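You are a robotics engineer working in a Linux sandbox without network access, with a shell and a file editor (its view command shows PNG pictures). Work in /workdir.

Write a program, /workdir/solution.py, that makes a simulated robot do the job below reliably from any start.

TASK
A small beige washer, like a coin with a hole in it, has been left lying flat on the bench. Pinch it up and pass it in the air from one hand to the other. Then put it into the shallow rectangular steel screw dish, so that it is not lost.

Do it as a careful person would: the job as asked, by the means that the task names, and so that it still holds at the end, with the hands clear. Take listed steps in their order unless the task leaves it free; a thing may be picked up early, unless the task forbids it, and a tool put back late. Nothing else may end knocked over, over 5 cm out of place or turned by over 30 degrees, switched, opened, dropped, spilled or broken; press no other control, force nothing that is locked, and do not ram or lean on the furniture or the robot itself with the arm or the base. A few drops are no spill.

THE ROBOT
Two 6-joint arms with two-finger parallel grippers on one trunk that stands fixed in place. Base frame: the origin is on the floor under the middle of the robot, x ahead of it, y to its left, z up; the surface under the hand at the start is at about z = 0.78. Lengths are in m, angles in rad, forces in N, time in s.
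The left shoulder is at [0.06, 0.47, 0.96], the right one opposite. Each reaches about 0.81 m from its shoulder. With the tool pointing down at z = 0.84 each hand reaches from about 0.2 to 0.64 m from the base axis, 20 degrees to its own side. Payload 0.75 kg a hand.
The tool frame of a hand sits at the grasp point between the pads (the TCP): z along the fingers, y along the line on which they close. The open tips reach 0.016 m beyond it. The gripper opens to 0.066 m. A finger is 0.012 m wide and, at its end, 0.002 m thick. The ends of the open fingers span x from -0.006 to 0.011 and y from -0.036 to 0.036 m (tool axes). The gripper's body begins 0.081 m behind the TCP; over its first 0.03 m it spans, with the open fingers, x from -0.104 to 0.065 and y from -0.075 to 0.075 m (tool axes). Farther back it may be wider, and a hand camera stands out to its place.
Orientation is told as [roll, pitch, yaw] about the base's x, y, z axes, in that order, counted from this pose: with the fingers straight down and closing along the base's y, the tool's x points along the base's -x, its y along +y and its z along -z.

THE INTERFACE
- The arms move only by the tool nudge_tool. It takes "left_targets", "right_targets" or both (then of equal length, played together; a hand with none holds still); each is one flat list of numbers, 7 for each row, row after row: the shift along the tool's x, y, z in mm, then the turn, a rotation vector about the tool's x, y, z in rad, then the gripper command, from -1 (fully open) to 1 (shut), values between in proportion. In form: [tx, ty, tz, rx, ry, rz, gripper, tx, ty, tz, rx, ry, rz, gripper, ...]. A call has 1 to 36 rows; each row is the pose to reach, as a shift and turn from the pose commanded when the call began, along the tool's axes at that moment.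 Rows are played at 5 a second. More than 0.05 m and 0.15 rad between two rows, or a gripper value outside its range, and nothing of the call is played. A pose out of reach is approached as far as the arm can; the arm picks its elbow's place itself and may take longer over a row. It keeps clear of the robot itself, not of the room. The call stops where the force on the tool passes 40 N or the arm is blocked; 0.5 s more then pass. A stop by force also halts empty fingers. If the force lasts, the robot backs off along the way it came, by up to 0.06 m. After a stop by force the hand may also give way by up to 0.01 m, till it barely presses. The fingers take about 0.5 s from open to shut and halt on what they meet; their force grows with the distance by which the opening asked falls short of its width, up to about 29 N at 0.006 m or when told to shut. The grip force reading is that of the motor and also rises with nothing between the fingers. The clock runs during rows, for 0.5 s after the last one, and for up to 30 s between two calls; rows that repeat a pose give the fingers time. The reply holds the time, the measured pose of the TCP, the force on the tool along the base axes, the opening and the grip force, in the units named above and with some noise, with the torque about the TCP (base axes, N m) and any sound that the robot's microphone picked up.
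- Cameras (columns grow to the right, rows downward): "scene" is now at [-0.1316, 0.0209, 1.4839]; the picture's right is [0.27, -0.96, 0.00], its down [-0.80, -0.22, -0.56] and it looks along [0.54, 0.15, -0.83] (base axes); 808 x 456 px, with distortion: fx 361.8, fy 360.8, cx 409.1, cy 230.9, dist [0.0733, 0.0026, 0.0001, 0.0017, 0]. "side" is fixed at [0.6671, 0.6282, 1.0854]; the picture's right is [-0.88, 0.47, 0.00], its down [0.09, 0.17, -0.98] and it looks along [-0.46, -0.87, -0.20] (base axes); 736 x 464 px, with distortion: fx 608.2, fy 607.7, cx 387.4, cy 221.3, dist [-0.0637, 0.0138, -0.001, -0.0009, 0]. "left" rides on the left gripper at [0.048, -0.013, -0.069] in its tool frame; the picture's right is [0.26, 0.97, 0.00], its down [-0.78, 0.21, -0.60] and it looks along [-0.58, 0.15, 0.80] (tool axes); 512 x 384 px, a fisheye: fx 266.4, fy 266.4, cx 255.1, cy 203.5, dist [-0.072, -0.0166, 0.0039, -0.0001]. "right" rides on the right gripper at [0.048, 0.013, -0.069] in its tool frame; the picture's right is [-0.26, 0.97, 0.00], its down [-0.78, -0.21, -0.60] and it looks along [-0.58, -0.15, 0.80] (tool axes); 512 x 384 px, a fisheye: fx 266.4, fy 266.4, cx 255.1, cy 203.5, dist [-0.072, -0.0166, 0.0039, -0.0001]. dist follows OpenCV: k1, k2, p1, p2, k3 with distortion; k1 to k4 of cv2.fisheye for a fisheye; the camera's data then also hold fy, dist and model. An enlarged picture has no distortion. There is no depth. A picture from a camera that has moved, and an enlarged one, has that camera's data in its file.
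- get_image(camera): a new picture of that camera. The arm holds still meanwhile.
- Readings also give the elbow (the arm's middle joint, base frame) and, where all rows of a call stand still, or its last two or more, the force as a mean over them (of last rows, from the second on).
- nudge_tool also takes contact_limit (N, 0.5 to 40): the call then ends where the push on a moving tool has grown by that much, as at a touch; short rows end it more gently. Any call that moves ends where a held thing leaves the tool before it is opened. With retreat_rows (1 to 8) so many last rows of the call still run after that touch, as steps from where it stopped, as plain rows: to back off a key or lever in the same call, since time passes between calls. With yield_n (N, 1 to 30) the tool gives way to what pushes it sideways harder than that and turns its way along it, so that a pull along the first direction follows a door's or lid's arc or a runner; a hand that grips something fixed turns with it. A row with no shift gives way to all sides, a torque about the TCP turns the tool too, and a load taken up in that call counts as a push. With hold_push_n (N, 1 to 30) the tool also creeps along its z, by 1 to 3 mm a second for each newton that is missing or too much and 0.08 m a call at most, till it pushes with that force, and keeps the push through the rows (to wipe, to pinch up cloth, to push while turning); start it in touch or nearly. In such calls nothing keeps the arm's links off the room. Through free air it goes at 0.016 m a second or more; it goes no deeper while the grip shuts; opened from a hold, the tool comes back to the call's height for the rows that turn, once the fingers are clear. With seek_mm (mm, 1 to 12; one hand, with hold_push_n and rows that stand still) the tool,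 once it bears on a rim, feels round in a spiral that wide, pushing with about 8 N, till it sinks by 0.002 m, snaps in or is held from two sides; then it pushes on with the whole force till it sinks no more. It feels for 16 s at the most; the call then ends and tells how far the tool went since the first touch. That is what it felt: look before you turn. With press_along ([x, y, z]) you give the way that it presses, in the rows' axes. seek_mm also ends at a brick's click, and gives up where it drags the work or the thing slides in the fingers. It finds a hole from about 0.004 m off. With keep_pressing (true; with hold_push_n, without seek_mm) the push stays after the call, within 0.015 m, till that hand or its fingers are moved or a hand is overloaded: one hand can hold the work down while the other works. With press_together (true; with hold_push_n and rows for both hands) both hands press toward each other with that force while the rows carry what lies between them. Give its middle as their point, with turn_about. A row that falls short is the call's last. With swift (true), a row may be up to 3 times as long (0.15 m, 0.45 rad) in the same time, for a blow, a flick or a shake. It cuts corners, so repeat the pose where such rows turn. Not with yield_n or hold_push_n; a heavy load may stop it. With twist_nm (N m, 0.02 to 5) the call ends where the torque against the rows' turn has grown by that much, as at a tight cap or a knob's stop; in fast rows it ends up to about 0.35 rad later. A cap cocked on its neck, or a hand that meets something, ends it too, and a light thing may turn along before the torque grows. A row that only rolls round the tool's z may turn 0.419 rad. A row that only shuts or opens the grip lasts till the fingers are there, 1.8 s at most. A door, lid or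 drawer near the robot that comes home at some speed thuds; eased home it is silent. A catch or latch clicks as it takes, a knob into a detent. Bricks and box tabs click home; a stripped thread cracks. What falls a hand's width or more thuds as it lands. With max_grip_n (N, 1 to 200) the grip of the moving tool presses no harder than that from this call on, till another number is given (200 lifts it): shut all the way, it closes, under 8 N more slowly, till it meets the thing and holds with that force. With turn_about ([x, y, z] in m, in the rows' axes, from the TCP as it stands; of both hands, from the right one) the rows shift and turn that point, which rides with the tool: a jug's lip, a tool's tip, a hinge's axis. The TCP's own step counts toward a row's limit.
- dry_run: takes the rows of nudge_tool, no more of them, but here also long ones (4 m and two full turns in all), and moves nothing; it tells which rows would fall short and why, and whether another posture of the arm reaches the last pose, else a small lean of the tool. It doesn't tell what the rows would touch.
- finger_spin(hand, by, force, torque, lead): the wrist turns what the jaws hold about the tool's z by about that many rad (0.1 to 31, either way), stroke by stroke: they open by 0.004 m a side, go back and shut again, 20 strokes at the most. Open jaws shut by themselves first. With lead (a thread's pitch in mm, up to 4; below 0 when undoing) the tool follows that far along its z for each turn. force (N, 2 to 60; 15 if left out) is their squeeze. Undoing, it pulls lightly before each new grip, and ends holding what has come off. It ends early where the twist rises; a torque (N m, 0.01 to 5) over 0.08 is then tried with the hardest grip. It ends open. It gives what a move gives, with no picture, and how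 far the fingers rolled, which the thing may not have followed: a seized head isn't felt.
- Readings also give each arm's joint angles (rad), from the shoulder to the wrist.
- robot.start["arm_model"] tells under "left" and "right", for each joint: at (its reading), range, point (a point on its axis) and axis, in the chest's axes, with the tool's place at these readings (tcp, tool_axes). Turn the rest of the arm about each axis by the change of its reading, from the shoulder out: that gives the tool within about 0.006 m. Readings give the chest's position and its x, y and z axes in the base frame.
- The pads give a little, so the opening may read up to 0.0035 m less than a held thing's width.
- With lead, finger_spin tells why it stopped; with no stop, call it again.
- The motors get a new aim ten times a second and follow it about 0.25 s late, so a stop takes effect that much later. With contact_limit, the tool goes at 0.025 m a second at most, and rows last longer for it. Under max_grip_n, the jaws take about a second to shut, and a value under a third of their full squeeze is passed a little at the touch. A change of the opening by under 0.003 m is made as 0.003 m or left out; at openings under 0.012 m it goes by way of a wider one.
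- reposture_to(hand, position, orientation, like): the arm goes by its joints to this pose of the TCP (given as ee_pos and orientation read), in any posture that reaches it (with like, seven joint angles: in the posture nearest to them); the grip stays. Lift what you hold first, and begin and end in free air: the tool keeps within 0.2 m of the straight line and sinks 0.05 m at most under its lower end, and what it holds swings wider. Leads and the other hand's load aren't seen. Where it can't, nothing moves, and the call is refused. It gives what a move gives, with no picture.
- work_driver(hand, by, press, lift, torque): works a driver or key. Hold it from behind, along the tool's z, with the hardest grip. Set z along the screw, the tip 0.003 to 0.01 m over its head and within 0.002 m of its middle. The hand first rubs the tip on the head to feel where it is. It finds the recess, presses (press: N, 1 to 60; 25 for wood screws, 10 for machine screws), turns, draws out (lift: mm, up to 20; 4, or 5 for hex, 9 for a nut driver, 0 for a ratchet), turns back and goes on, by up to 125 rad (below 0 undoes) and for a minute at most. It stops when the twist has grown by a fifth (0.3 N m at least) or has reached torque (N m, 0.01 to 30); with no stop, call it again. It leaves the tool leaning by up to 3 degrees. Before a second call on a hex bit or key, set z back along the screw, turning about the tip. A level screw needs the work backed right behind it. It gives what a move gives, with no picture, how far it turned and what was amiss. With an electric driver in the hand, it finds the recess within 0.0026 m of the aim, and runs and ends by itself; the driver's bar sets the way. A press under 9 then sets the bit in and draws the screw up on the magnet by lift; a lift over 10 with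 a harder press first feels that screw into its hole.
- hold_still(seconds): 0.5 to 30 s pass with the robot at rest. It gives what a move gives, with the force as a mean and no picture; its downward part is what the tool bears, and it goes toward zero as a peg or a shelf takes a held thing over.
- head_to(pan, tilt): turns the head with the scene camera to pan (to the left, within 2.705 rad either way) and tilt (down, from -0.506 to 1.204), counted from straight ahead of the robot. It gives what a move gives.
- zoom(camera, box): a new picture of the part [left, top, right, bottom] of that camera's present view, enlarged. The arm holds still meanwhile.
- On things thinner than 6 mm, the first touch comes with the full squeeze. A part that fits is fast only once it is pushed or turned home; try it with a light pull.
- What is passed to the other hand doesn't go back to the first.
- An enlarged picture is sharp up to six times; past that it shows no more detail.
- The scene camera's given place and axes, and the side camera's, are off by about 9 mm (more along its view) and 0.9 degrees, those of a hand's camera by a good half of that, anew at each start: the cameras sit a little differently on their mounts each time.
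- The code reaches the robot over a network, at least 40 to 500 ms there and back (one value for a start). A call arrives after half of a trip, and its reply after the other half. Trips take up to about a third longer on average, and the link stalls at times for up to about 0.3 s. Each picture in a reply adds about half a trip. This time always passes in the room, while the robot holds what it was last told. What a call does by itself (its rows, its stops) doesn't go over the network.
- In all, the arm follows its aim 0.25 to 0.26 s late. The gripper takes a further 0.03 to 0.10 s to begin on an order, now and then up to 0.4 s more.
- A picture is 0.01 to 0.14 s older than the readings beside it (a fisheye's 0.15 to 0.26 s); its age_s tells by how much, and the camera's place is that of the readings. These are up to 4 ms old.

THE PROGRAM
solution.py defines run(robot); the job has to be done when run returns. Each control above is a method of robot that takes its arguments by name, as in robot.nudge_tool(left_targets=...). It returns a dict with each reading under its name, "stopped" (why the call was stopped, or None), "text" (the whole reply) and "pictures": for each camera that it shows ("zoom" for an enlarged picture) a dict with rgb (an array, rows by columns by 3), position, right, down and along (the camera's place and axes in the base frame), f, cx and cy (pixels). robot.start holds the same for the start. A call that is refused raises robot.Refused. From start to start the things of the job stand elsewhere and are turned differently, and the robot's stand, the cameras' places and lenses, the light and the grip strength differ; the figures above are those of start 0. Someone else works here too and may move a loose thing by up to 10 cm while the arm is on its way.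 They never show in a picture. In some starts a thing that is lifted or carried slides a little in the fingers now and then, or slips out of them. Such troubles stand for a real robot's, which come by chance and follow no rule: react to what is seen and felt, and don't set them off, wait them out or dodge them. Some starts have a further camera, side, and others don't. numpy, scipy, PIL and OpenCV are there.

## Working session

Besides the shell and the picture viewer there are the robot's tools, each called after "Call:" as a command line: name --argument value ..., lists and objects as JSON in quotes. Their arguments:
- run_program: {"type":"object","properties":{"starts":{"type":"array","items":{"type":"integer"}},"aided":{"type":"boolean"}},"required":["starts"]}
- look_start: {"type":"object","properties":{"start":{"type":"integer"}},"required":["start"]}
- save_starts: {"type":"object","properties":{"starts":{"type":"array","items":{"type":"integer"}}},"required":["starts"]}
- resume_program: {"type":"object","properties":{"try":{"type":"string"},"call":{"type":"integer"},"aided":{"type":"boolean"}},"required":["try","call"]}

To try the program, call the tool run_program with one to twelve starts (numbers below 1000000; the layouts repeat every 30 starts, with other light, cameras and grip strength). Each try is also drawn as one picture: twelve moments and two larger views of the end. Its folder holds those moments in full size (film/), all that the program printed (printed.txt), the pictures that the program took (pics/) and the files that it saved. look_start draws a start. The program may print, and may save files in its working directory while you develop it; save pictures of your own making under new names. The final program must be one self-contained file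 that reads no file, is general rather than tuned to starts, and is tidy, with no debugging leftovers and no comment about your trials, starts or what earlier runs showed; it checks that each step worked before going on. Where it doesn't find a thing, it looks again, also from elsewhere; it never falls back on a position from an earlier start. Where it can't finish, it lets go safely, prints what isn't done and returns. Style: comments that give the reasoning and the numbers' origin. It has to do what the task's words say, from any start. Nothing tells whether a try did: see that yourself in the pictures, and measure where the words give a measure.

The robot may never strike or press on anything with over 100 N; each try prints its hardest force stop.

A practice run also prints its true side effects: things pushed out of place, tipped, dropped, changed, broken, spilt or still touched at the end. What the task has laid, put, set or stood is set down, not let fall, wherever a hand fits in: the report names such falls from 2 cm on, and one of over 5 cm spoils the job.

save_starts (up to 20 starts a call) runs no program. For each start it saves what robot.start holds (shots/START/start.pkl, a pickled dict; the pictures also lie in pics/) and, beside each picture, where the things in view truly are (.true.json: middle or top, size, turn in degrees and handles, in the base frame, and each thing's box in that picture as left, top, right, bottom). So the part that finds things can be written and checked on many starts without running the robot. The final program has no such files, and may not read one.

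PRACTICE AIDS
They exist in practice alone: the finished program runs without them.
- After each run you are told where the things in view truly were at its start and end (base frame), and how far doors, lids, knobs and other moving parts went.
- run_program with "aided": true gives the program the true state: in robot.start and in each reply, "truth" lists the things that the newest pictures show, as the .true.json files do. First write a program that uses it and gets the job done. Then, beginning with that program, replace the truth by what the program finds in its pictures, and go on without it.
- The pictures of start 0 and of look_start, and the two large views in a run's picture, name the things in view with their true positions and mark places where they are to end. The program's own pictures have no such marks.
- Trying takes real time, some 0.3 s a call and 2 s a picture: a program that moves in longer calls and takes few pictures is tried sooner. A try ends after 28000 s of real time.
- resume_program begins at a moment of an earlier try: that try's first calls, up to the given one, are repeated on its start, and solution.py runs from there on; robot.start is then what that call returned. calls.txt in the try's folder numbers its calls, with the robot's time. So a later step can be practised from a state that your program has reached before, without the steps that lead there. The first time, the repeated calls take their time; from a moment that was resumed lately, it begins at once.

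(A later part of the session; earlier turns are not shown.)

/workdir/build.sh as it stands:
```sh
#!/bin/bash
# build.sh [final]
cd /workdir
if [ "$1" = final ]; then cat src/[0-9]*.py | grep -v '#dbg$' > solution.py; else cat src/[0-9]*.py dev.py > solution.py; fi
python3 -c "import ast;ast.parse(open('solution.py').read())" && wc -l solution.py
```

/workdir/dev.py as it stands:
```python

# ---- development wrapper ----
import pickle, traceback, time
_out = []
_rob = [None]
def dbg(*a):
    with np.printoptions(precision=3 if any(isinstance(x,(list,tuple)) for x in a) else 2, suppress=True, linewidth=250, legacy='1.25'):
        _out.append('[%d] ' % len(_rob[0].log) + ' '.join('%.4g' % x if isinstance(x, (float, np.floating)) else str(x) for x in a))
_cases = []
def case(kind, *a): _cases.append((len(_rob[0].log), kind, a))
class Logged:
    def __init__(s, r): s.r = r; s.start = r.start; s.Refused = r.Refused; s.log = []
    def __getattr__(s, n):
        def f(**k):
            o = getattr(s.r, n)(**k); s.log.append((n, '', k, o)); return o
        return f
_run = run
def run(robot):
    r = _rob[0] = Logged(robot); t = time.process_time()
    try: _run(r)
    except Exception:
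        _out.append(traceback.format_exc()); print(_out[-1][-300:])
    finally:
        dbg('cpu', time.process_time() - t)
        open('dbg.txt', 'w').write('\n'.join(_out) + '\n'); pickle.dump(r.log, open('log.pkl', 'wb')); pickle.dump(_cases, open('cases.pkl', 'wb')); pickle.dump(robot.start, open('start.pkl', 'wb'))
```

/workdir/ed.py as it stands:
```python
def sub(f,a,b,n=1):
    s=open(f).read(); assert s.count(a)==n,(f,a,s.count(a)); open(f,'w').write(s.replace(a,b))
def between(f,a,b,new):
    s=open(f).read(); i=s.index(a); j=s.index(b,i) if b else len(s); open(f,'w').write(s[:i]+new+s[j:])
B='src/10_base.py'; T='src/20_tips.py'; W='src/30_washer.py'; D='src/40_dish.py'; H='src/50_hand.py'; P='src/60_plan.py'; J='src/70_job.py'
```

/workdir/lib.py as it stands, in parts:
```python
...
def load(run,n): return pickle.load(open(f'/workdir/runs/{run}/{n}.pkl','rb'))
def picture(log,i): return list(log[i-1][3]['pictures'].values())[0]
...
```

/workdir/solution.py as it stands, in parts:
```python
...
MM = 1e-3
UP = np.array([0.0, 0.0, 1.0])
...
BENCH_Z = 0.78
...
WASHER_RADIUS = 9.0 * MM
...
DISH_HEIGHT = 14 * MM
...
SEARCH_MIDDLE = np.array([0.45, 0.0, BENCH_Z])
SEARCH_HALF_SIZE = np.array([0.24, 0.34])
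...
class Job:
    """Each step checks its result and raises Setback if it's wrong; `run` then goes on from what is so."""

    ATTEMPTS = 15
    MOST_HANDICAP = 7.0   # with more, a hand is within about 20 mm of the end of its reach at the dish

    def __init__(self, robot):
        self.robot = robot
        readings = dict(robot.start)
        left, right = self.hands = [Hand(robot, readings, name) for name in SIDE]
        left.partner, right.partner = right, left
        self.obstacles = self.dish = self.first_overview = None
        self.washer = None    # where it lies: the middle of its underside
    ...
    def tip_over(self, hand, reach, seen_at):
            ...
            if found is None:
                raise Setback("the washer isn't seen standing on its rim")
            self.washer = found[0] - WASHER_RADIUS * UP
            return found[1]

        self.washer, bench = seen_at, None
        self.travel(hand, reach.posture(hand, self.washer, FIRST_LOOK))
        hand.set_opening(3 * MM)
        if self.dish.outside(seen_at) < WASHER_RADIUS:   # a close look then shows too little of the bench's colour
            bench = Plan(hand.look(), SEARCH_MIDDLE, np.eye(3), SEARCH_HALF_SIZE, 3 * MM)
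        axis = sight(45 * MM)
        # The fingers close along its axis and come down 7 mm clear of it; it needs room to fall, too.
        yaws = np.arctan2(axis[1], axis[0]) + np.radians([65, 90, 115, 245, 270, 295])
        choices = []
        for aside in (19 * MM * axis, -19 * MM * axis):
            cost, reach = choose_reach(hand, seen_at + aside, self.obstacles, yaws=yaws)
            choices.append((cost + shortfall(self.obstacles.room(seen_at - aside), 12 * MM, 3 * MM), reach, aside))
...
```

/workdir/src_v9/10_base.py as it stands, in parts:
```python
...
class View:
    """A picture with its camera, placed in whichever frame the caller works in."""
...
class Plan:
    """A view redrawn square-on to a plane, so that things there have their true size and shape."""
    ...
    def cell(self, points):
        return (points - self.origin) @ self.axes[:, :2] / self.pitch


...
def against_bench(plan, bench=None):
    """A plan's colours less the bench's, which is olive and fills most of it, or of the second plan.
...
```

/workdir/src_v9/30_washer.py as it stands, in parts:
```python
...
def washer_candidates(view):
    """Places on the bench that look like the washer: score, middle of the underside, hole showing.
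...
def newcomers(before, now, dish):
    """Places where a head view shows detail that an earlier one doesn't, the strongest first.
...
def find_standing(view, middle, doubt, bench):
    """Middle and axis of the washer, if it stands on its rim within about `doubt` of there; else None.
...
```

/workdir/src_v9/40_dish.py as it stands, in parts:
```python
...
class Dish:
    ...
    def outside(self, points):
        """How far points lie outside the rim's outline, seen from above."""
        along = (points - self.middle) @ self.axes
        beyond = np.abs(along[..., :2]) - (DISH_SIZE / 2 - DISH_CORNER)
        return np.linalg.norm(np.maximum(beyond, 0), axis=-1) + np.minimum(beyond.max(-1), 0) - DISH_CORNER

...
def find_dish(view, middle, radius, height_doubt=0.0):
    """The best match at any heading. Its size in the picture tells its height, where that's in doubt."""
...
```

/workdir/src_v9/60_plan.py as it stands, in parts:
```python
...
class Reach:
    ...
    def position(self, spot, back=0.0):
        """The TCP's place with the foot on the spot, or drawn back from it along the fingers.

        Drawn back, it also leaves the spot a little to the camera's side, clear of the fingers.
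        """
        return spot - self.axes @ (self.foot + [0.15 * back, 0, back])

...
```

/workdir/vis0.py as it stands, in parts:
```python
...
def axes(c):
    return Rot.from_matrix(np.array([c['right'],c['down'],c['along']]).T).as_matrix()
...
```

View /workdir/sheet.png

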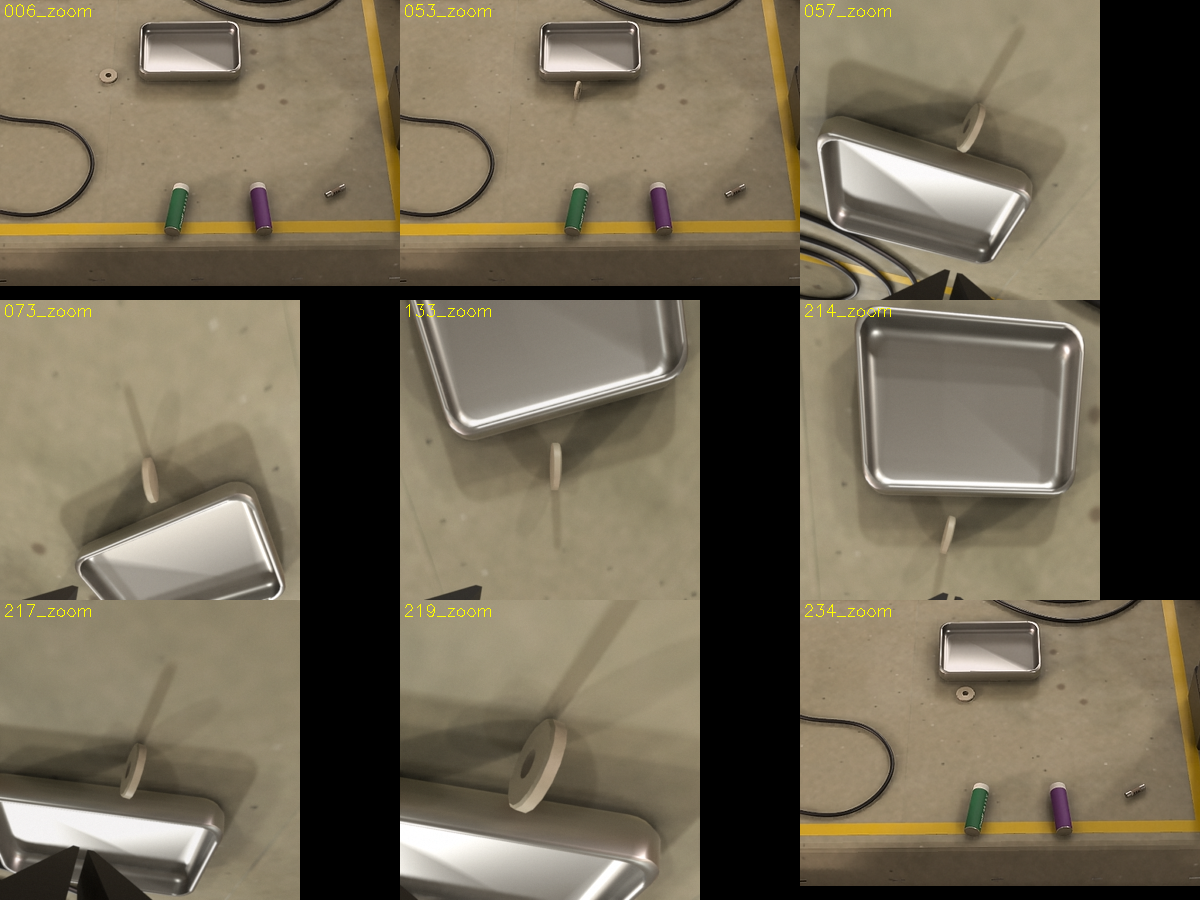

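```bash
cd /workdir && ./build.sh
```

```text
1614 solution.py
```

Call:
run_program --starts '[145]'

```text
start 145: the program ran to its end; ended at 137 s after 73 calls; force stops 0; side effects: none; picture: runs/043_start145/film.png
truly, at the start (base frame, m): washer middle [0.513, 0.08, 0.781], turned -99.0 degrees; screw dish top [0.54, 0.0, 0.783], turned -90.0 degrees; black test lead middle [0.399, 0.189, 0.789]; battery middle [0.35, -0.062, 0.787], turned 5.0 degrees; scorched fuse middle [0.371, -0.13, 0.783], turned -60.0 degrees; fan rotor middle [0.447, -0.26, 0.885], turned to -0.0 degrees (shut 0.0, open 360.0); fume fan switch middle [0.409, -0.215, 0.802], turned to -12.0 degrees (shut -12.0, open 12.0); battery middle [0.35, 0.012, 0.787], turned -10.0 degrees; red test lead middle [0.367, 0.319, 0.793]; fume fan middle [0.45, -0.26, 0.867], turned -90.0 degrees; black meter plug middle [0.388, 0.358, 0.812], turned -84.0 degrees; red meter plug middle [0.401, 0.359, 0.812], turned -84.0 degrees; fork terminal middle [0.51, 0.292, 0.785], turned -90.0 degrees; multimeter dial middle [0.431, 0.388, 0.81], turned to 0.0 degrees (shut 0.0, open 324.0); black test probe middle [0.561, 0.26, 0.785], turned -148.0 degrees; multimeter middle [0.436, 0.389, 0.794], turned -84.0 degrees
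truly, at the end (base frame, m): washer middle [0.54, -0.015, 0.785], turned -178.0 degrees; screw dish top [0.539, 0.001, 0.783], turned -90.0 degrees; fan rotor middle [0.447, -0.26, 0.885], turned to -0.0 degrees (shut 0.0, open 360.0); black meter plug middle [0.388, 0.358, 0.812], turned -84.0 degrees; red meter plug middle [0.401, 0.359, 0.812], turned -84.0 degrees; red test lead middle [0.367, 0.319, 0.793]; fume fan middle [0.45, -0.26, 0.867], turned -90.0 degrees; fume fan plug middle [0.49, -0.403, 0.88], turned 180.0 degrees; fume fan switch middle [0.409, -0.215, 0.802], turned to -12.0 degrees (shut -12.0, open 12.0); multimeter dial middle [0.431, 0.388, 0.81], turned to 0.0 degrees (shut 0.0, open 324.0); black test lead middle [0.399, 0.189, 0.789]; red test probe middle [0.441, 0.435, 0.81], turned -91.0 degrees; multimeter middle [0.436, 0.389, 0.794], turned -84.0 degrees; scorched fuse middle [0.371, -0.13, 0.783], turned -60.0 degrees; fume fan cord middle [0.479, -0.37, 0.802]; fork terminal middle [0.51, 0.292, 0.785], turned -90.0 degrees
truly, parts that move: fan rotor turns from 0 (shut) to 360 (open) degrees: -0 at the start, -0 to -0 on the way, -0 at the end; fume fan switch turns from -12 (shut) to 12 (open) degrees: -12 at the start, -12 to -12 on the way, -12 at the end; multimeter dial turns from 0 (shut) to 324 (open) degrees: 0 at the start, 0 to 0 on the way, 0 at the end; bench power supply switch turns from -12 (shut) to 12 (open) degrees: -12 at the start, -12 to -12 on the way, -12 at the end; voltage dial turns from 0 (shut) to 270 (open) degrees: 0 at the start, 0 to 0 on the way, 0 at the end; soldering station switch turns from -12 (shut) to 12 (open) degrees: -12 at the start, -12 to -12 on the way, -12 at the end; temperature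 dial turns from 0 (shut) to 270 (open) degrees: 0 at the start, 0 to 0 on the way, 0 at the end
The washer was passed from hand to hand and lies in the dish.
```

```bash
cd /workdir && cp final_v9.py solution.py; grep -E "survey|SETBACK|plans" runs/043_start145/dbg.txt | sed 's/array//g; s/np.True_/T/g; s/np.False_/F/g' | cut -c1-250 | head -70
```

```text
[5] survey [(1.4716268080821255, ([0.534, 0.076, 0.78 ]), True), (0.49953886785379104, ([0.379, 0.279, 0.78 ]), False), (0.4938567357769744, ([0.391, 0.3  , 0.78 ]), False)] 0.8825 [564.  -6. 794.] 91
[5] plans [(2.7293091121865443, 'left', ([315., -20.])), (34.66906293842355, 'right', ([ 45., -40.]))]
```

```bash
cd /workdir && cat > t_145.py <<'EOF'
from lib import *
import json
P='runs/042_start145/pics/'
def pic(n):
    d=json.load(open(P+n+'.json')); d['rgb']=cv2.imread(P+n+'.png')[...,::-1]; return d
if __name__=='__main__':
    print(open(P+'057_zoom.json').read()[:600])
    v0=View(pic('006_zoom')); v1=View(pic('053_zoom')); dish=find_dish(v1,SEARCH_MIDDLE+DISH_HEIGHT*UP,0.26)
    print('dish',dish.middle*1e3,dish.match); nc=newcomers(v0,v1,dish); print('new',[(p*1e3).round() for p in nc],[dish.outside(p)*1e3 for p in nc])
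    print([(round(float(s),2),(p*1e3).round(),h) for s,p,h in washer_candidates(v1)])
    for n in ('066_left','069_left','082_left','085_left','089_left','094_right','098_right','102_right'):
        print(n,[(round(float(s),2),(p*1e3).round()[:2].tolist(),bool(h)) for s,p,h in washer_candidates(View(pic(n)))])
EOF
python3 t_145.py; grep -n "" src/30_washer.py | sed -n 185,214p
```

```text
{"position": [0.3826, -0.0064, 0.9162], "right": [-0.2073, 0.9696, -0.1303], "down": [0.3093, 0.1913, 0.9315], "along": [0.9281, 0.1528, -0.3395], "f": 617.1, "cx": 270.2, "cy": 561.1, "age_s": 0.198}
dish [564.   -7.5 794. ] 0.8777087367690726
new [array([516.,   6., 780.])] [np.float64(12.75708188060349)]
[(0.56, array([405., 284., 780.]), np.False_), (0.52, array([392., 300., 780.]), np.False_), (0.5, array([363., 208., 780.]), np.False_), (0.5, array([656., -18., 780.]), np.False_)]
066_left [(0.73, [673.0, 55.0], True), (0.52, [624.0, -31.0], False), (0.47, [599.0, -24.0], False), (0.46, [672.0, 106.0], False)]
069_left [(0.9, [488.0, 6.0], False), (0.49, [372.0, -60.0], True), (0.42, [627.0, 74.0], False), (0.39, [540.0, -63.0], False)]
082_left [(0.55, [673.0, 53.0], False), (0.54, [673.0, 105.0], False), (0.5, [623.0, -34.0], False), (0.48, [376.0, 5.0], False)]
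085_left [(0.83, [488.0, 6.0], False), (0.52, [372.0, -60.0], True), (0.46, [375.0, 12.0], False), (0.41, [663.0, 43.0], False)]
089_left [(0.51, [576.0, 24.0], True), (0.5, [524.0, -58.0], False), (0.43, [492.0, 194.0], False), (0.41, [626.0, -62.0], False)]
094_right [(0.54, [625.0, -83.0], False), (0.54, [646.0, 304.0], False), (0.5, [366.0, 210.0], False), (0.49, [596.0, 9.0], False)]
098_right [(0.69, [648.0, -74.0], False), (0.53, [619.0, -74.0], False), (0.44, [645.0, -157.0], False), (0.43, [360.0, -154.0], False)]
102_right [(0.5, [533.0, -52.0], False), (0.5, [593.0, -54.0], False), (0.47, [647.0, -125.0], False), (0.43, [402.0, 102.0], False)]
185:    down, right = np.gradient(cv2.GaussianBlur(whole, (0, 0), 0.8))
186:    outline = np.hypot(right, down) * np.exp(-2j * np.arctan2(down, right))
187:    return band / band.sum() - around / around.sum(), outline / np.abs(outline).sum()
188:
189:
190:def find_standing(view, middle, doubt, bench):
191:    """Middle and axis of the washer, if it stands on its rim within about `doubt` of there; else None.
192:
193:    Its faces may be hidden or lit by the bench, so it is told by its tinted top and by its outline.
194:    """
195:    for half_size in (WASHER_RADIUS + 6 * MM + doubt, 25 * MM):   # the second time with the true line of sight
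196:        plan, sight = Plan(view, middle, np.eye(3), half_size, 0.5 * MM), middle - view.position
197:        brightness, tint, blue = ndimage.gaussian_filter(against_bench(plan, bench), (0, 0.8, 0.8))
198:        # Its tint is 0.015 to 0.03. Leads are darker, and steel is bluer.
199:        beige = np.interp(tint, [0.005, 0.015, 0.03, 0.04], [0, 1, 1, 0]) * (brightness > -0.4) * (blue < 0.07)
200:        # The dish's outer wall mirrors the bench and so looks beige too: it lies between the two.
201:        steel = ndimage.binary_opening((blue > 0.09) & (tint > 0.025) & (brightness > -0.7), iterations=4)
202:        bare = ndimage.binary_opening(~steel & (brightness > -0.7), iterations=24)
203:        beige *= ~(ndimage.binary_dilation(steel, iterations=20) & ndimage.binary_dilation(bare, iterations=10))
204:        cues, best = (beige * plan.valid, edge_directions(plan.grey, plan.valid, 0.9, 2)), (0.0, middle, UP)
205:        for axis in heading(np.arange(24) * np.pi / 24):
206:            top, outline = (np.maximum(fftconvolve(cue, kernel, "same").real, 0)
207:                            for cue, kernel in zip(cues, standing_kernels(axis, sight, plan.pitch)))
208:            score = np.sqrt(top * outline)
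209:            if score.max() > best[0]:
210:                best = score.max(), plan.point(peaks(score, 9, 1)[0]), axis
211:        middle = best[1]
212:    dbg('   standing', best[0], middle * 1e3, best[2])  #dbg
213:    DEBUG['standing'] = middle, np.arctan2(best[2][1], best[2][0]), best[0]  #dbg
214:    return best[1:] if best[0] > 0.33 else None   # it gives over 0.35, the bench 0.25 and the dish's corner 0.3
```

```bash
cd /workdir && cat > t_145b.py <<'EOF'
from t_145 import *
VERB[0]=True
def mid(v):
    c=(v.size/2-v.centre)/v.focal; ray=v.axes@np.r_[c,1]; return v.position+ray*(BENCH_Z+9*MM-v.position[2])/ray[2]
tiles=[]
for n in ('057_zoom','073_zoom','133_zoom','214_zoom','217_zoom'):
    v=View(pic(n)); m=mid(v); print(n,m*1e3); r=find_standing(v,m,0.045 if n!='217_zoom' else 0.03,None)
    plan=Plan(v,m,np.eye(3),60*MM,0.5*MM)
    brightness, tint, blue = ndimage.gaussian_filter(against_bench(plan, None), (0, 0.8, 0.8))
    beige = np.interp(tint, [0.005, 0.015, 0.03, 0.04], [0, 1, 1, 0]) * (brightness > -0.4) * (blue < 0.07)
    steel = ndimage.binary_opening((blue > 0.09) & (tint > 0.025) & (brightness > -0.7), iterations=4)
    bare = ndimage.binary_opening(~steel & (brightness > -0.7), iterations=24)
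    wall=(ndimage.binary_dilation(steel, iterations=20) & ndimage.binary_dilation(bare, iterations=10))
    a=np.uint8(plan.rgb[...,::-1]).copy(); cv2.circle(a,tuple(int(x) for x in plan.cell(DEBUG['standing'][0])),3,(0,0,255),1)
    b=np.uint8(np.dstack([wall*120,beige*255,steel*200]))
    tiles.append(np.vstack([a,b]))
cv2.imwrite('sheet.png',np.hstack(tiles))
EOF
python3 t_145b.py | tail -12
```

```text
057_zoom [507.07  -0.67 789.  ]
   standing 0.32780165828138735 [544.07  32.83 789.  ] [0.13 0.99 0.  ]
073_zoom [477.57  13.7  789.  ]
   standing 0.6217215302365247 [489.57   6.7  789.  ] [0.38 0.92 0.  ]
133_zoom [493.36  14.08 789.  ]
   standing 0.6257690158710719 [486.86  14.08 789.  ] [0.26 0.97 0.  ]
214_zoom [523.24  10.26 789.  ]
   standing 0.6663346128266535 [485.74  12.76 789.  ] [0.26 0.97 0.  ]
217_zoom [480.58   9.39 789.  ]
   standing 0.6247972895928483 [493.58   4.39 789.  ] [0.26 0.97 0.  ]
```

View /workdir/sheet.png

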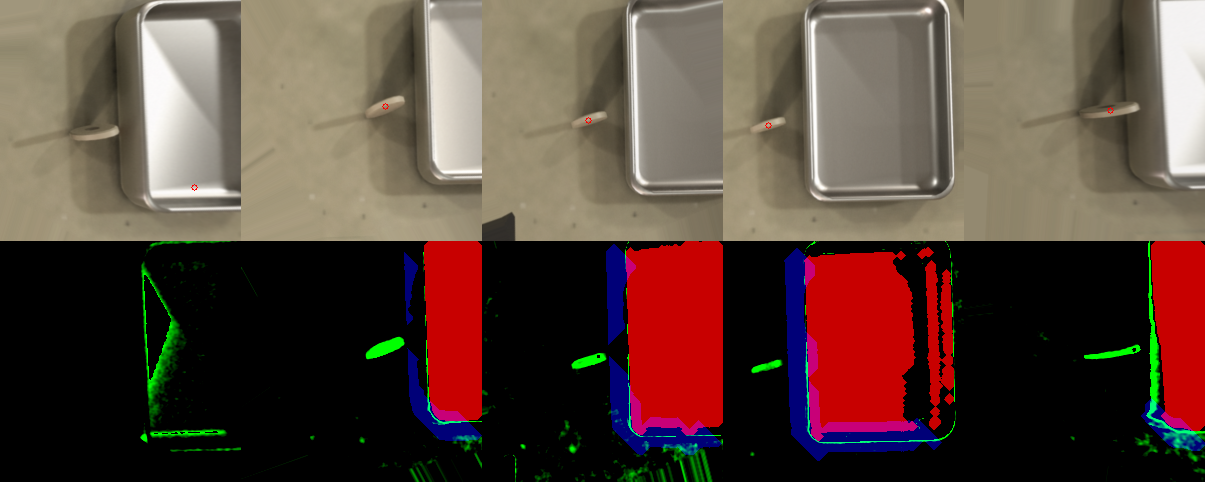

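```bash
cd /workdir && cat > t_145c.py <<'EOF'
from t_145 import *
def mid(v):
    c=(v.size/2-v.centre)/v.focal; ray=v.axes@np.r_[c,1]; return v.position+ray*(BENCH_Z+9*MM-v.position[2])/ray[2]
def wide(v): return Plan(v, SEARCH_MIDDLE, np.eye(3), SEARCH_HALF_SIZE, 3 * MM)
def sc(v,m,d,b):
    find_standing(v,m,d,b); s=DEBUG['standing']; return '%.2f@%s'%(s[2],(s[0][:2]*1e3).round())
for n,ws in (('057_zoom',('066_left','069_left')),('073_zoom',('066_left','069_left')),('133_zoom',('094_right','098_right')),('214_zoom',('094_right','098_right'))):
    v=View(pic(n)); m=mid(v); print(n,sc(v,m,0.045,None),[sc(v,m,0.045,wide(View(pic(w)))) for w in ws])
for d in sorted(glob.glob('runs/0*')):
    if int(d[5:8])<24: continue
    try: C=[c for c in load(d[5:],'cases') if c[1]=='standing']
    except Exception: continue
    if not C: continue
    L=load(d[5:],'log')
    for n,_,(pos,ax,m,doubt) in C:
        cam=L[n-1][2]['camera']; W=[i for i in range(len(L)) if L[i][0]=='get_image' and L[i][2]['camera']==cam]
        v=View(picture(L,n),pos,ax); o=sc(v,m,doubt,None)
        if W:
            i=min(W,key=lambda i:abs(i-n)); o+='  wide(%+d) '%(i+1-n)+sc(v,m,doubt,wide(View(picture(L,i+1))))
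        print(d[5:],n,doubt,o)
EOF
python3 t_145c.py
```

```text
057_zoom 0.33@[544.  33.] ['0.64@[495.   5.]', '0.63@[495.   5.]']
073_zoom 0.62@[490.   7.] ['0.64@[489.   7.]', '0.63@[489.   7.]']
133_zoom 0.63@[487.  14.] ['0.57@[487.  14.]', '0.62@[487.  14.]']
214_zoom 0.67@[486.  13.] ['0.59@[486.  13.]', '0.65@[486.  13.]']
024_start0 46 0.045 0.66@[398.  83.]  wide(+30) 0.65@[398.  83.]
024_start0 48 0.02 0.05@[358. 120.]  wide(+28) 0.09@[358. 120.]
024_start0 50 0.01 0.15@[405.  86.]  wide(+26) 0.09@[401.  83.]
024_start12 46 0.045 0.49@[350. 133.]  wide(+28) 0.46@[351. 133.]
024_start12 48 0.02 0.49@[346. 132.]  wide(+26) 0.45@[346. 132.]
024_start12 50 0.01 0.26@[350. 135.]  wide(+24) 0.24@[350. 135.]
024_start12 131 0.045 0.65@[351. 133.]  wide(-11) 0.36@[351. 133.]
024_start12 133 0.02 0.72@[356. 130.]  wide(-13) 0.63@[355. 130.]
024_start12 135 0.01 0.46@[355. 124.]  wide(-15) 0.39@[355. 124.]
024_start12 150 0.045 0.46@[547. 267.]  wide(-30) 0.52@[474. 298.]
024_start12 152 0.02 0.34@[547. 268.]  wide(-32) 0.27@[547. 268.]
024_start12 154 0.01 0.34@[540. 260.]  wide(-34) 0.24@[528. 256.]
024_start12 172 0.045 0.22@[334.  63.]  wide(+37) 0.21@[333.  62.]
024_start12 174 0.02 0.08@[311.  53.]  wide(+35) 0.15@[305.  55.]
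024_start12 176 0.01 0.28@[323.  55.]  wide(+33) 0.11@[315.  63.]
024_start12 191 0.045 0.24@[472. 291.]  wide(+18) 0.26@[472. 291.]
024_start12 193 0.02 0.44@[553. 272.]  wide(+16) 0.45@[553. 272.]
024_start12 195 0.01 0.40@[544. 263.]  wide(+14) 0.44@[544. 263.]
026_start0 47 0.045 0.71@[396.  80.]
026_start0 49 0.03 0.65@[395.  80.]
026_start0 51 0.01 0.56@[396.  80.]
026_start0 94 0.045 0.08@[363.  90.]
026_start0 101 0.045 0.45@[392.  82.]
026_start0 103 0.03 0.65@[393.  82.]
026_start0 105 0.01 0.58@[392.  82.]
026_start12 59 0.045 0.45@[365.  51.]  wide(+8) 0.47@[365.  51.]
026_start12 61 0.03 0.46@[364.  52.]  wide(+6) 0.54@[364.  52.]
026_start12 82 0.045 0.46@[365.  52.]  wide(-11) 0.44@[365.  52.]
026_start12 84 0.03 0.46@[364.  52.]  wide(-13) 0.47@[364.  52.]
026_start12 86 0.01 0.37@[364.  51.]  wide(-15) 0.42@[364.  51.]
026_start8 47 0.045 0.56@[394.  57.]  wide(+13) 0.44@[394.  57.]
026_start8 85 0.045 0.58@[401.  63.]  wide(-4) 0.60@[401.  63.]
026_start8 87 0.03 0.60@[396.  62.]  wide(-6) 0.61@[396.  62.]
027_start19 63 0.045 0.82@[384.  49.]  wide(+53) 0.82@[384.  49.]
027_start19 65 0.03 0.62@[384.  48.]  wide(+51) 0.61@[384.  48.]
027_start19 67 0.01 0.53@[386.  48.]  wide(+49) 0.52@[386.  48.]
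027_start19 110 0.045 0.77@[392.  43.]  wide(+6) 0.77@[392.  43.]
027_start19 152 0.045 0.55@[392.  44.]  wide(-11) 0.50@[392.  44.]
027_start19 154 0.03 0.59@[393.  43.]  wide(-13) 0.59@[393.  43.]
027_start19 156 0.01 0.55@[395.  42.]  wide(-15) 0.54@[395.  42.]
027_start5 47 0.045 0.59@[361. 164.]  wide(+123) 0.58@[361. 164.]
027_start5 49 0.03 0.52@[362. 163.]  wide(+121) 0.51@[362. 163.]
027_start5 51 0.01 0.49@[363. 162.]  wide(+119) 0.52@[363. 162.]
027_start5 122 0.045 0.60@[383.  85.]  wide(+48) 0.61@[383.  85.]
027_start5 124 0.03 0.50@[384.  85.]  wide(+46) 0.51@[384.  85.]
027_start5 126 0.01 0.47@[386.  84.]  wide(+44) 0.52@[386.  84.]
027_start8 46 0.045 0.49@[398.  56.]  wide(+15) 0.44@[398.  56.]
027_start8 48 0.03 0.13@[388. 159.]  wide(+13) 0.14@[389. 160.]
027_start8 105 0.045 0.56@[404.  62.]  wide(-4) 0.59@[404.  62.]
027_start8 107 0.03 0.59@[404.  63.]  wide(-6) 0.61@[404.  63.]
027_start8 109 0.01 0.62@[402.  64.]  wide(-8) 0.63@[402.  64.]
027_start8 152 0.045 0.42@[400.  16.]  wide(+25) 0.35@[400.  16.]
027_start8 183 0.045 0.16@[458.  62.]  wide(-4) 0.17@[458.  61.]
027_start8 185 0.03 0.48@[402.  18.]  wide(-6) 0.47@[402.  18.]
027_start8 187 0.01 0.50@[399.  20.]  wide(-8) 0.49@[399.  20.]
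028_start12 75 0.045 0.40@[371.  24.]  wide(+21) 0.39@[371.  24.]
028_start12 77 0.03 0.49@[371.  24.]  wide(+19) 0.56@[371.  24.]
028_start12 79 0.01 0.38@[371.  24.]  wide(+17) 0.42@[371.  24.]
028_start15 74 0.045 0.49@[376.   9.]
028_start15 76 0.03 0.47@[376.   6.]
028_start15 78 0.01 0.45@[376.   5.]
028_start27 64 0.045 0.56@[320. 134.]
028_start27 66 0.03 0.47@[320. 135.]
028_start27 68 0.01 0.39@[319. 135.]
028_start27 110 0.045 0.52@[380.  54.]
028_start27 112 0.03 0.58@[380.  56.]
028_start27 114 0.01 0.43@[380.  56.]
028_start5 48 0.045 0.48@[380.  38.]  wide(+113) 0.46@[380.  38.]
028_start5 50 0.03 0.54@[380.  37.]  wide(+111) 0.48@[380.  37.]
028_start5 52 0.01 0.49@[382.  37.]  wide(+109) 0.47@[382.  37.]
028_start5 95 0.045 0.48@[330. -36.]
028_start5 97 0.03 0.71@[326. -37.]
028_start5 99 0.01 0.66@[325. -35.]
031_start103 46 0.045 0.39@[336.  29.]  wide(+28) 0.30@[336.  29.]
031_start103 48 0.03 0.41@[337.  25.]  wide(+26) 0.37@[337.  24.]
031_start103 50 0.01 0.35@[339.  23.]  wide(+24) 0.35@[339.  23.]
031_start103 103 0.045 0.44@[336.  28.]  wide(-4) 0.35@[338.  30.]
031_start103 105 0.03 0.39@[337.  24.]  wide(-6) 0.35@[337.  24.]
031_start103 107 0.01 0.37@[339.  23.]  wide(-8) 0.36@[339.  23.]
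032_start0 138 0.045 0.44@[520.  60.]  wide(-51) 0.44@[520.  60.]
032_start15 169 0.045 0.64@[419. -67.]  wide(-1) 0.72@[435. -43.]
032_start15 171 0.03 0.28@[467. -50.]  wide(-3) 0.53@[431. -44.]
032_start15 173 0.01 0.46@[414. -55.]  wide(-5) 0.53@[430. -47.]
032_start15 380 0.045 0.65@[411. -37.]  wide(-1) 0.52@[406. -24.]
032_start15 382 0.03 0.45@[404. -33.]  wide(-3) 0.51@[410. -69.]
032_start15 384 0.01 0.47@[406. -50.]  wide(-5) 0.52@[419. -79.]
032_start16 191 0.045 0.39@[512.  16.]  wide(-1) 0.36@[520.  25.]
032_start16 193 0.03 0.35@[519.  18.]  wide(-3) 0.41@[514.  29.]
032_start16 195 0.01 0.29@[520.  22.]  wide(-5) 0.30@[516.  29.]
033_start0 142 0.045 0.41@[508.  60.]  wide(-54) 0.43@[508.  60.]
033_start0 224 0.045 0.59@[451. -22.]  wide(-1) 0.27@[463.  40.]
033_start0 348 0.045 0.42@[498.  55.]  wide(-4) 0.59@[498.  56.]
033_start0 350 0.03 0.54@[506.  62.]  wide(-6) 0.65@[507.  62.]
033_start15 121 0.045 0.32@[421.   9.]  wide(-1) 0.35@[428.  11.]
033_start15 123 0.03 0.24@[426.   2.]  wide(-3) 0.47@[440. -12.]
033_start15 125 0.01 0.22@[442. -14.]  wide(-5) 0.54@[441. -14.]
033_start15 170 0.045 0.50@[482. -60.]  wide(+22) 0.44@[482. -60.]
033_start15 172 0.03 0.47@[478. -62.]  wide(+20) 0.36@[478. -61.]
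033_start15 174 0.01 0.45@[480. -64.]  wide(+18) 0.35@[480. -64.]
033_start15 311 0.045 0.31@[481. -77.]  wide(-1) 0.29@[498. -54.]
033_start15 313 0.03 0.38@[496. -42.]  wide(-3) 0.32@[494. -41.]
033_start15 315 0.01 0.22@[492. -59.]  wide(-5) 0.35@[496. -45.]
033_start15 343 0.045 0.36@[486. -70.]  wide(-4) 0.35@[486. -70.]
033_start15 345 0.03 0.21@[477. -36.]  wide(-6) 0.41@[496. -65.]
033_start15 415 0.045 0.37@[ 483. -110.]  wide(-4) 0.44@[498. -54.]
033_start15 417 0.03 0.39@[ 487. -109.]  wide(-6) 0.30@[ 487. -109.]
033_start15 419 0.01 0.37@[ 488. -117.]  wide(-8) 0.21@[ 491. -111.]
033_start15 436 0.045 0.32@[495. -55.]  wide(-25) 0.33@[496. -60.]
033_start15 438 0.03 0.43@[485. -42.]  wide(+28) 0.48@[503. -60.]
033_start15 440 0.01 0.38@[482. -33.]  wide(+26) 0.31@[500. -60.]
033_start15 476 0.045 0.41@[502. -53.]  wide(-4) 0.39@[502. -53.]
033_start15 478 0.03 0.33@[486. -29.]  wide(-6) 0.42@[507. -52.]
033_start15 480 0.01 0.09@[483. -32.]  wide(-8) 0.20@[497. -54.]
035_start0 75 0.045 0.55@[450. -31.]  wide(-1) 0.25@[514. -37.]
035_start0 111 0.045 0.30@[461.  39.]  wide(-9) 0.20@[507.  54.]
035_start0 113 0.03 0.30@[472.  32.]  wide(-11) 0.26@[457.  25.]
035_start0 115 0.01 0.29@[479.  30.]  wide(-13) 0.20@[455.  25.]
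035_start0 132 0.045 0.45@[514.  59.]  wide(-30) 0.44@[514.  59.]
035_start0 134 0.03 0.40@[508.  55.]  wide(-32) 0.44@[508.  55.]
035_start0 136 0.01 0.40@[510.  55.]  wide(-34) 0.49@[510.  55.]
035_start0 153 0.045 0.45@[503.  79.]  wide(+46) 0.54@[503.  79.]
035_start16 185 0.045 0.58@[458.  47.]  wide(-1) 0.77@[481.  64.]
035_start16 187 0.03 0.20@[451.  87.]  wide(-3) 0.54@[485.  67.]
035_start16 189 0.01 0.08@[452.  66.]  wide(-5) 0.56@[487.  69.]
035_start2 73 0.045 0.29@[518. -43.]  wide(-1) 0.20@[494. -61.]
035_start2 157 0.045 0.14@[489.  33.]  wide(-1) 0.48@[504.  25.]
```

```bash
cd /workdir && python3 - <<'EOF'
from ed import *
sub(J,"if self.dish.outside(seen_at) < WASHER_RADIUS:   # a close look then shows too little of the bench's colour","if self.dish.outside(seen_at) < 30 * MM:   # a close look may then show more of the dish than of the bench")
sub(J,"ATTEMPTS = 15\n","ATTEMPTS = 20         # a slip takes one to three of them, as a rule\n")
EOF
./build.sh final && awk 'length>120' solution.py; python3 unused.py; rm -rf src_v10; cp -r src src_v10; cp solution.py final_v10.py; md5sum solution.py; diff final_v9.py final_v10.py
```

```text
1547 solution.py
496ca8135f1549ca69d8612004e96786  solution.py
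1063c1063
<     ATTEMPTS = 15
---
>     ATTEMPTS = 20         # a slip takes one to three of them, as a rule
1280c1280
<         if self.dish.outside(seen_at) < WASHER_RADIUS:   # a close look then shows too little of the bench's colour
---
>         if self.dish.outside(seen_at) < 30 * MM:   # a close look may then show more of the dish than of the bench
```

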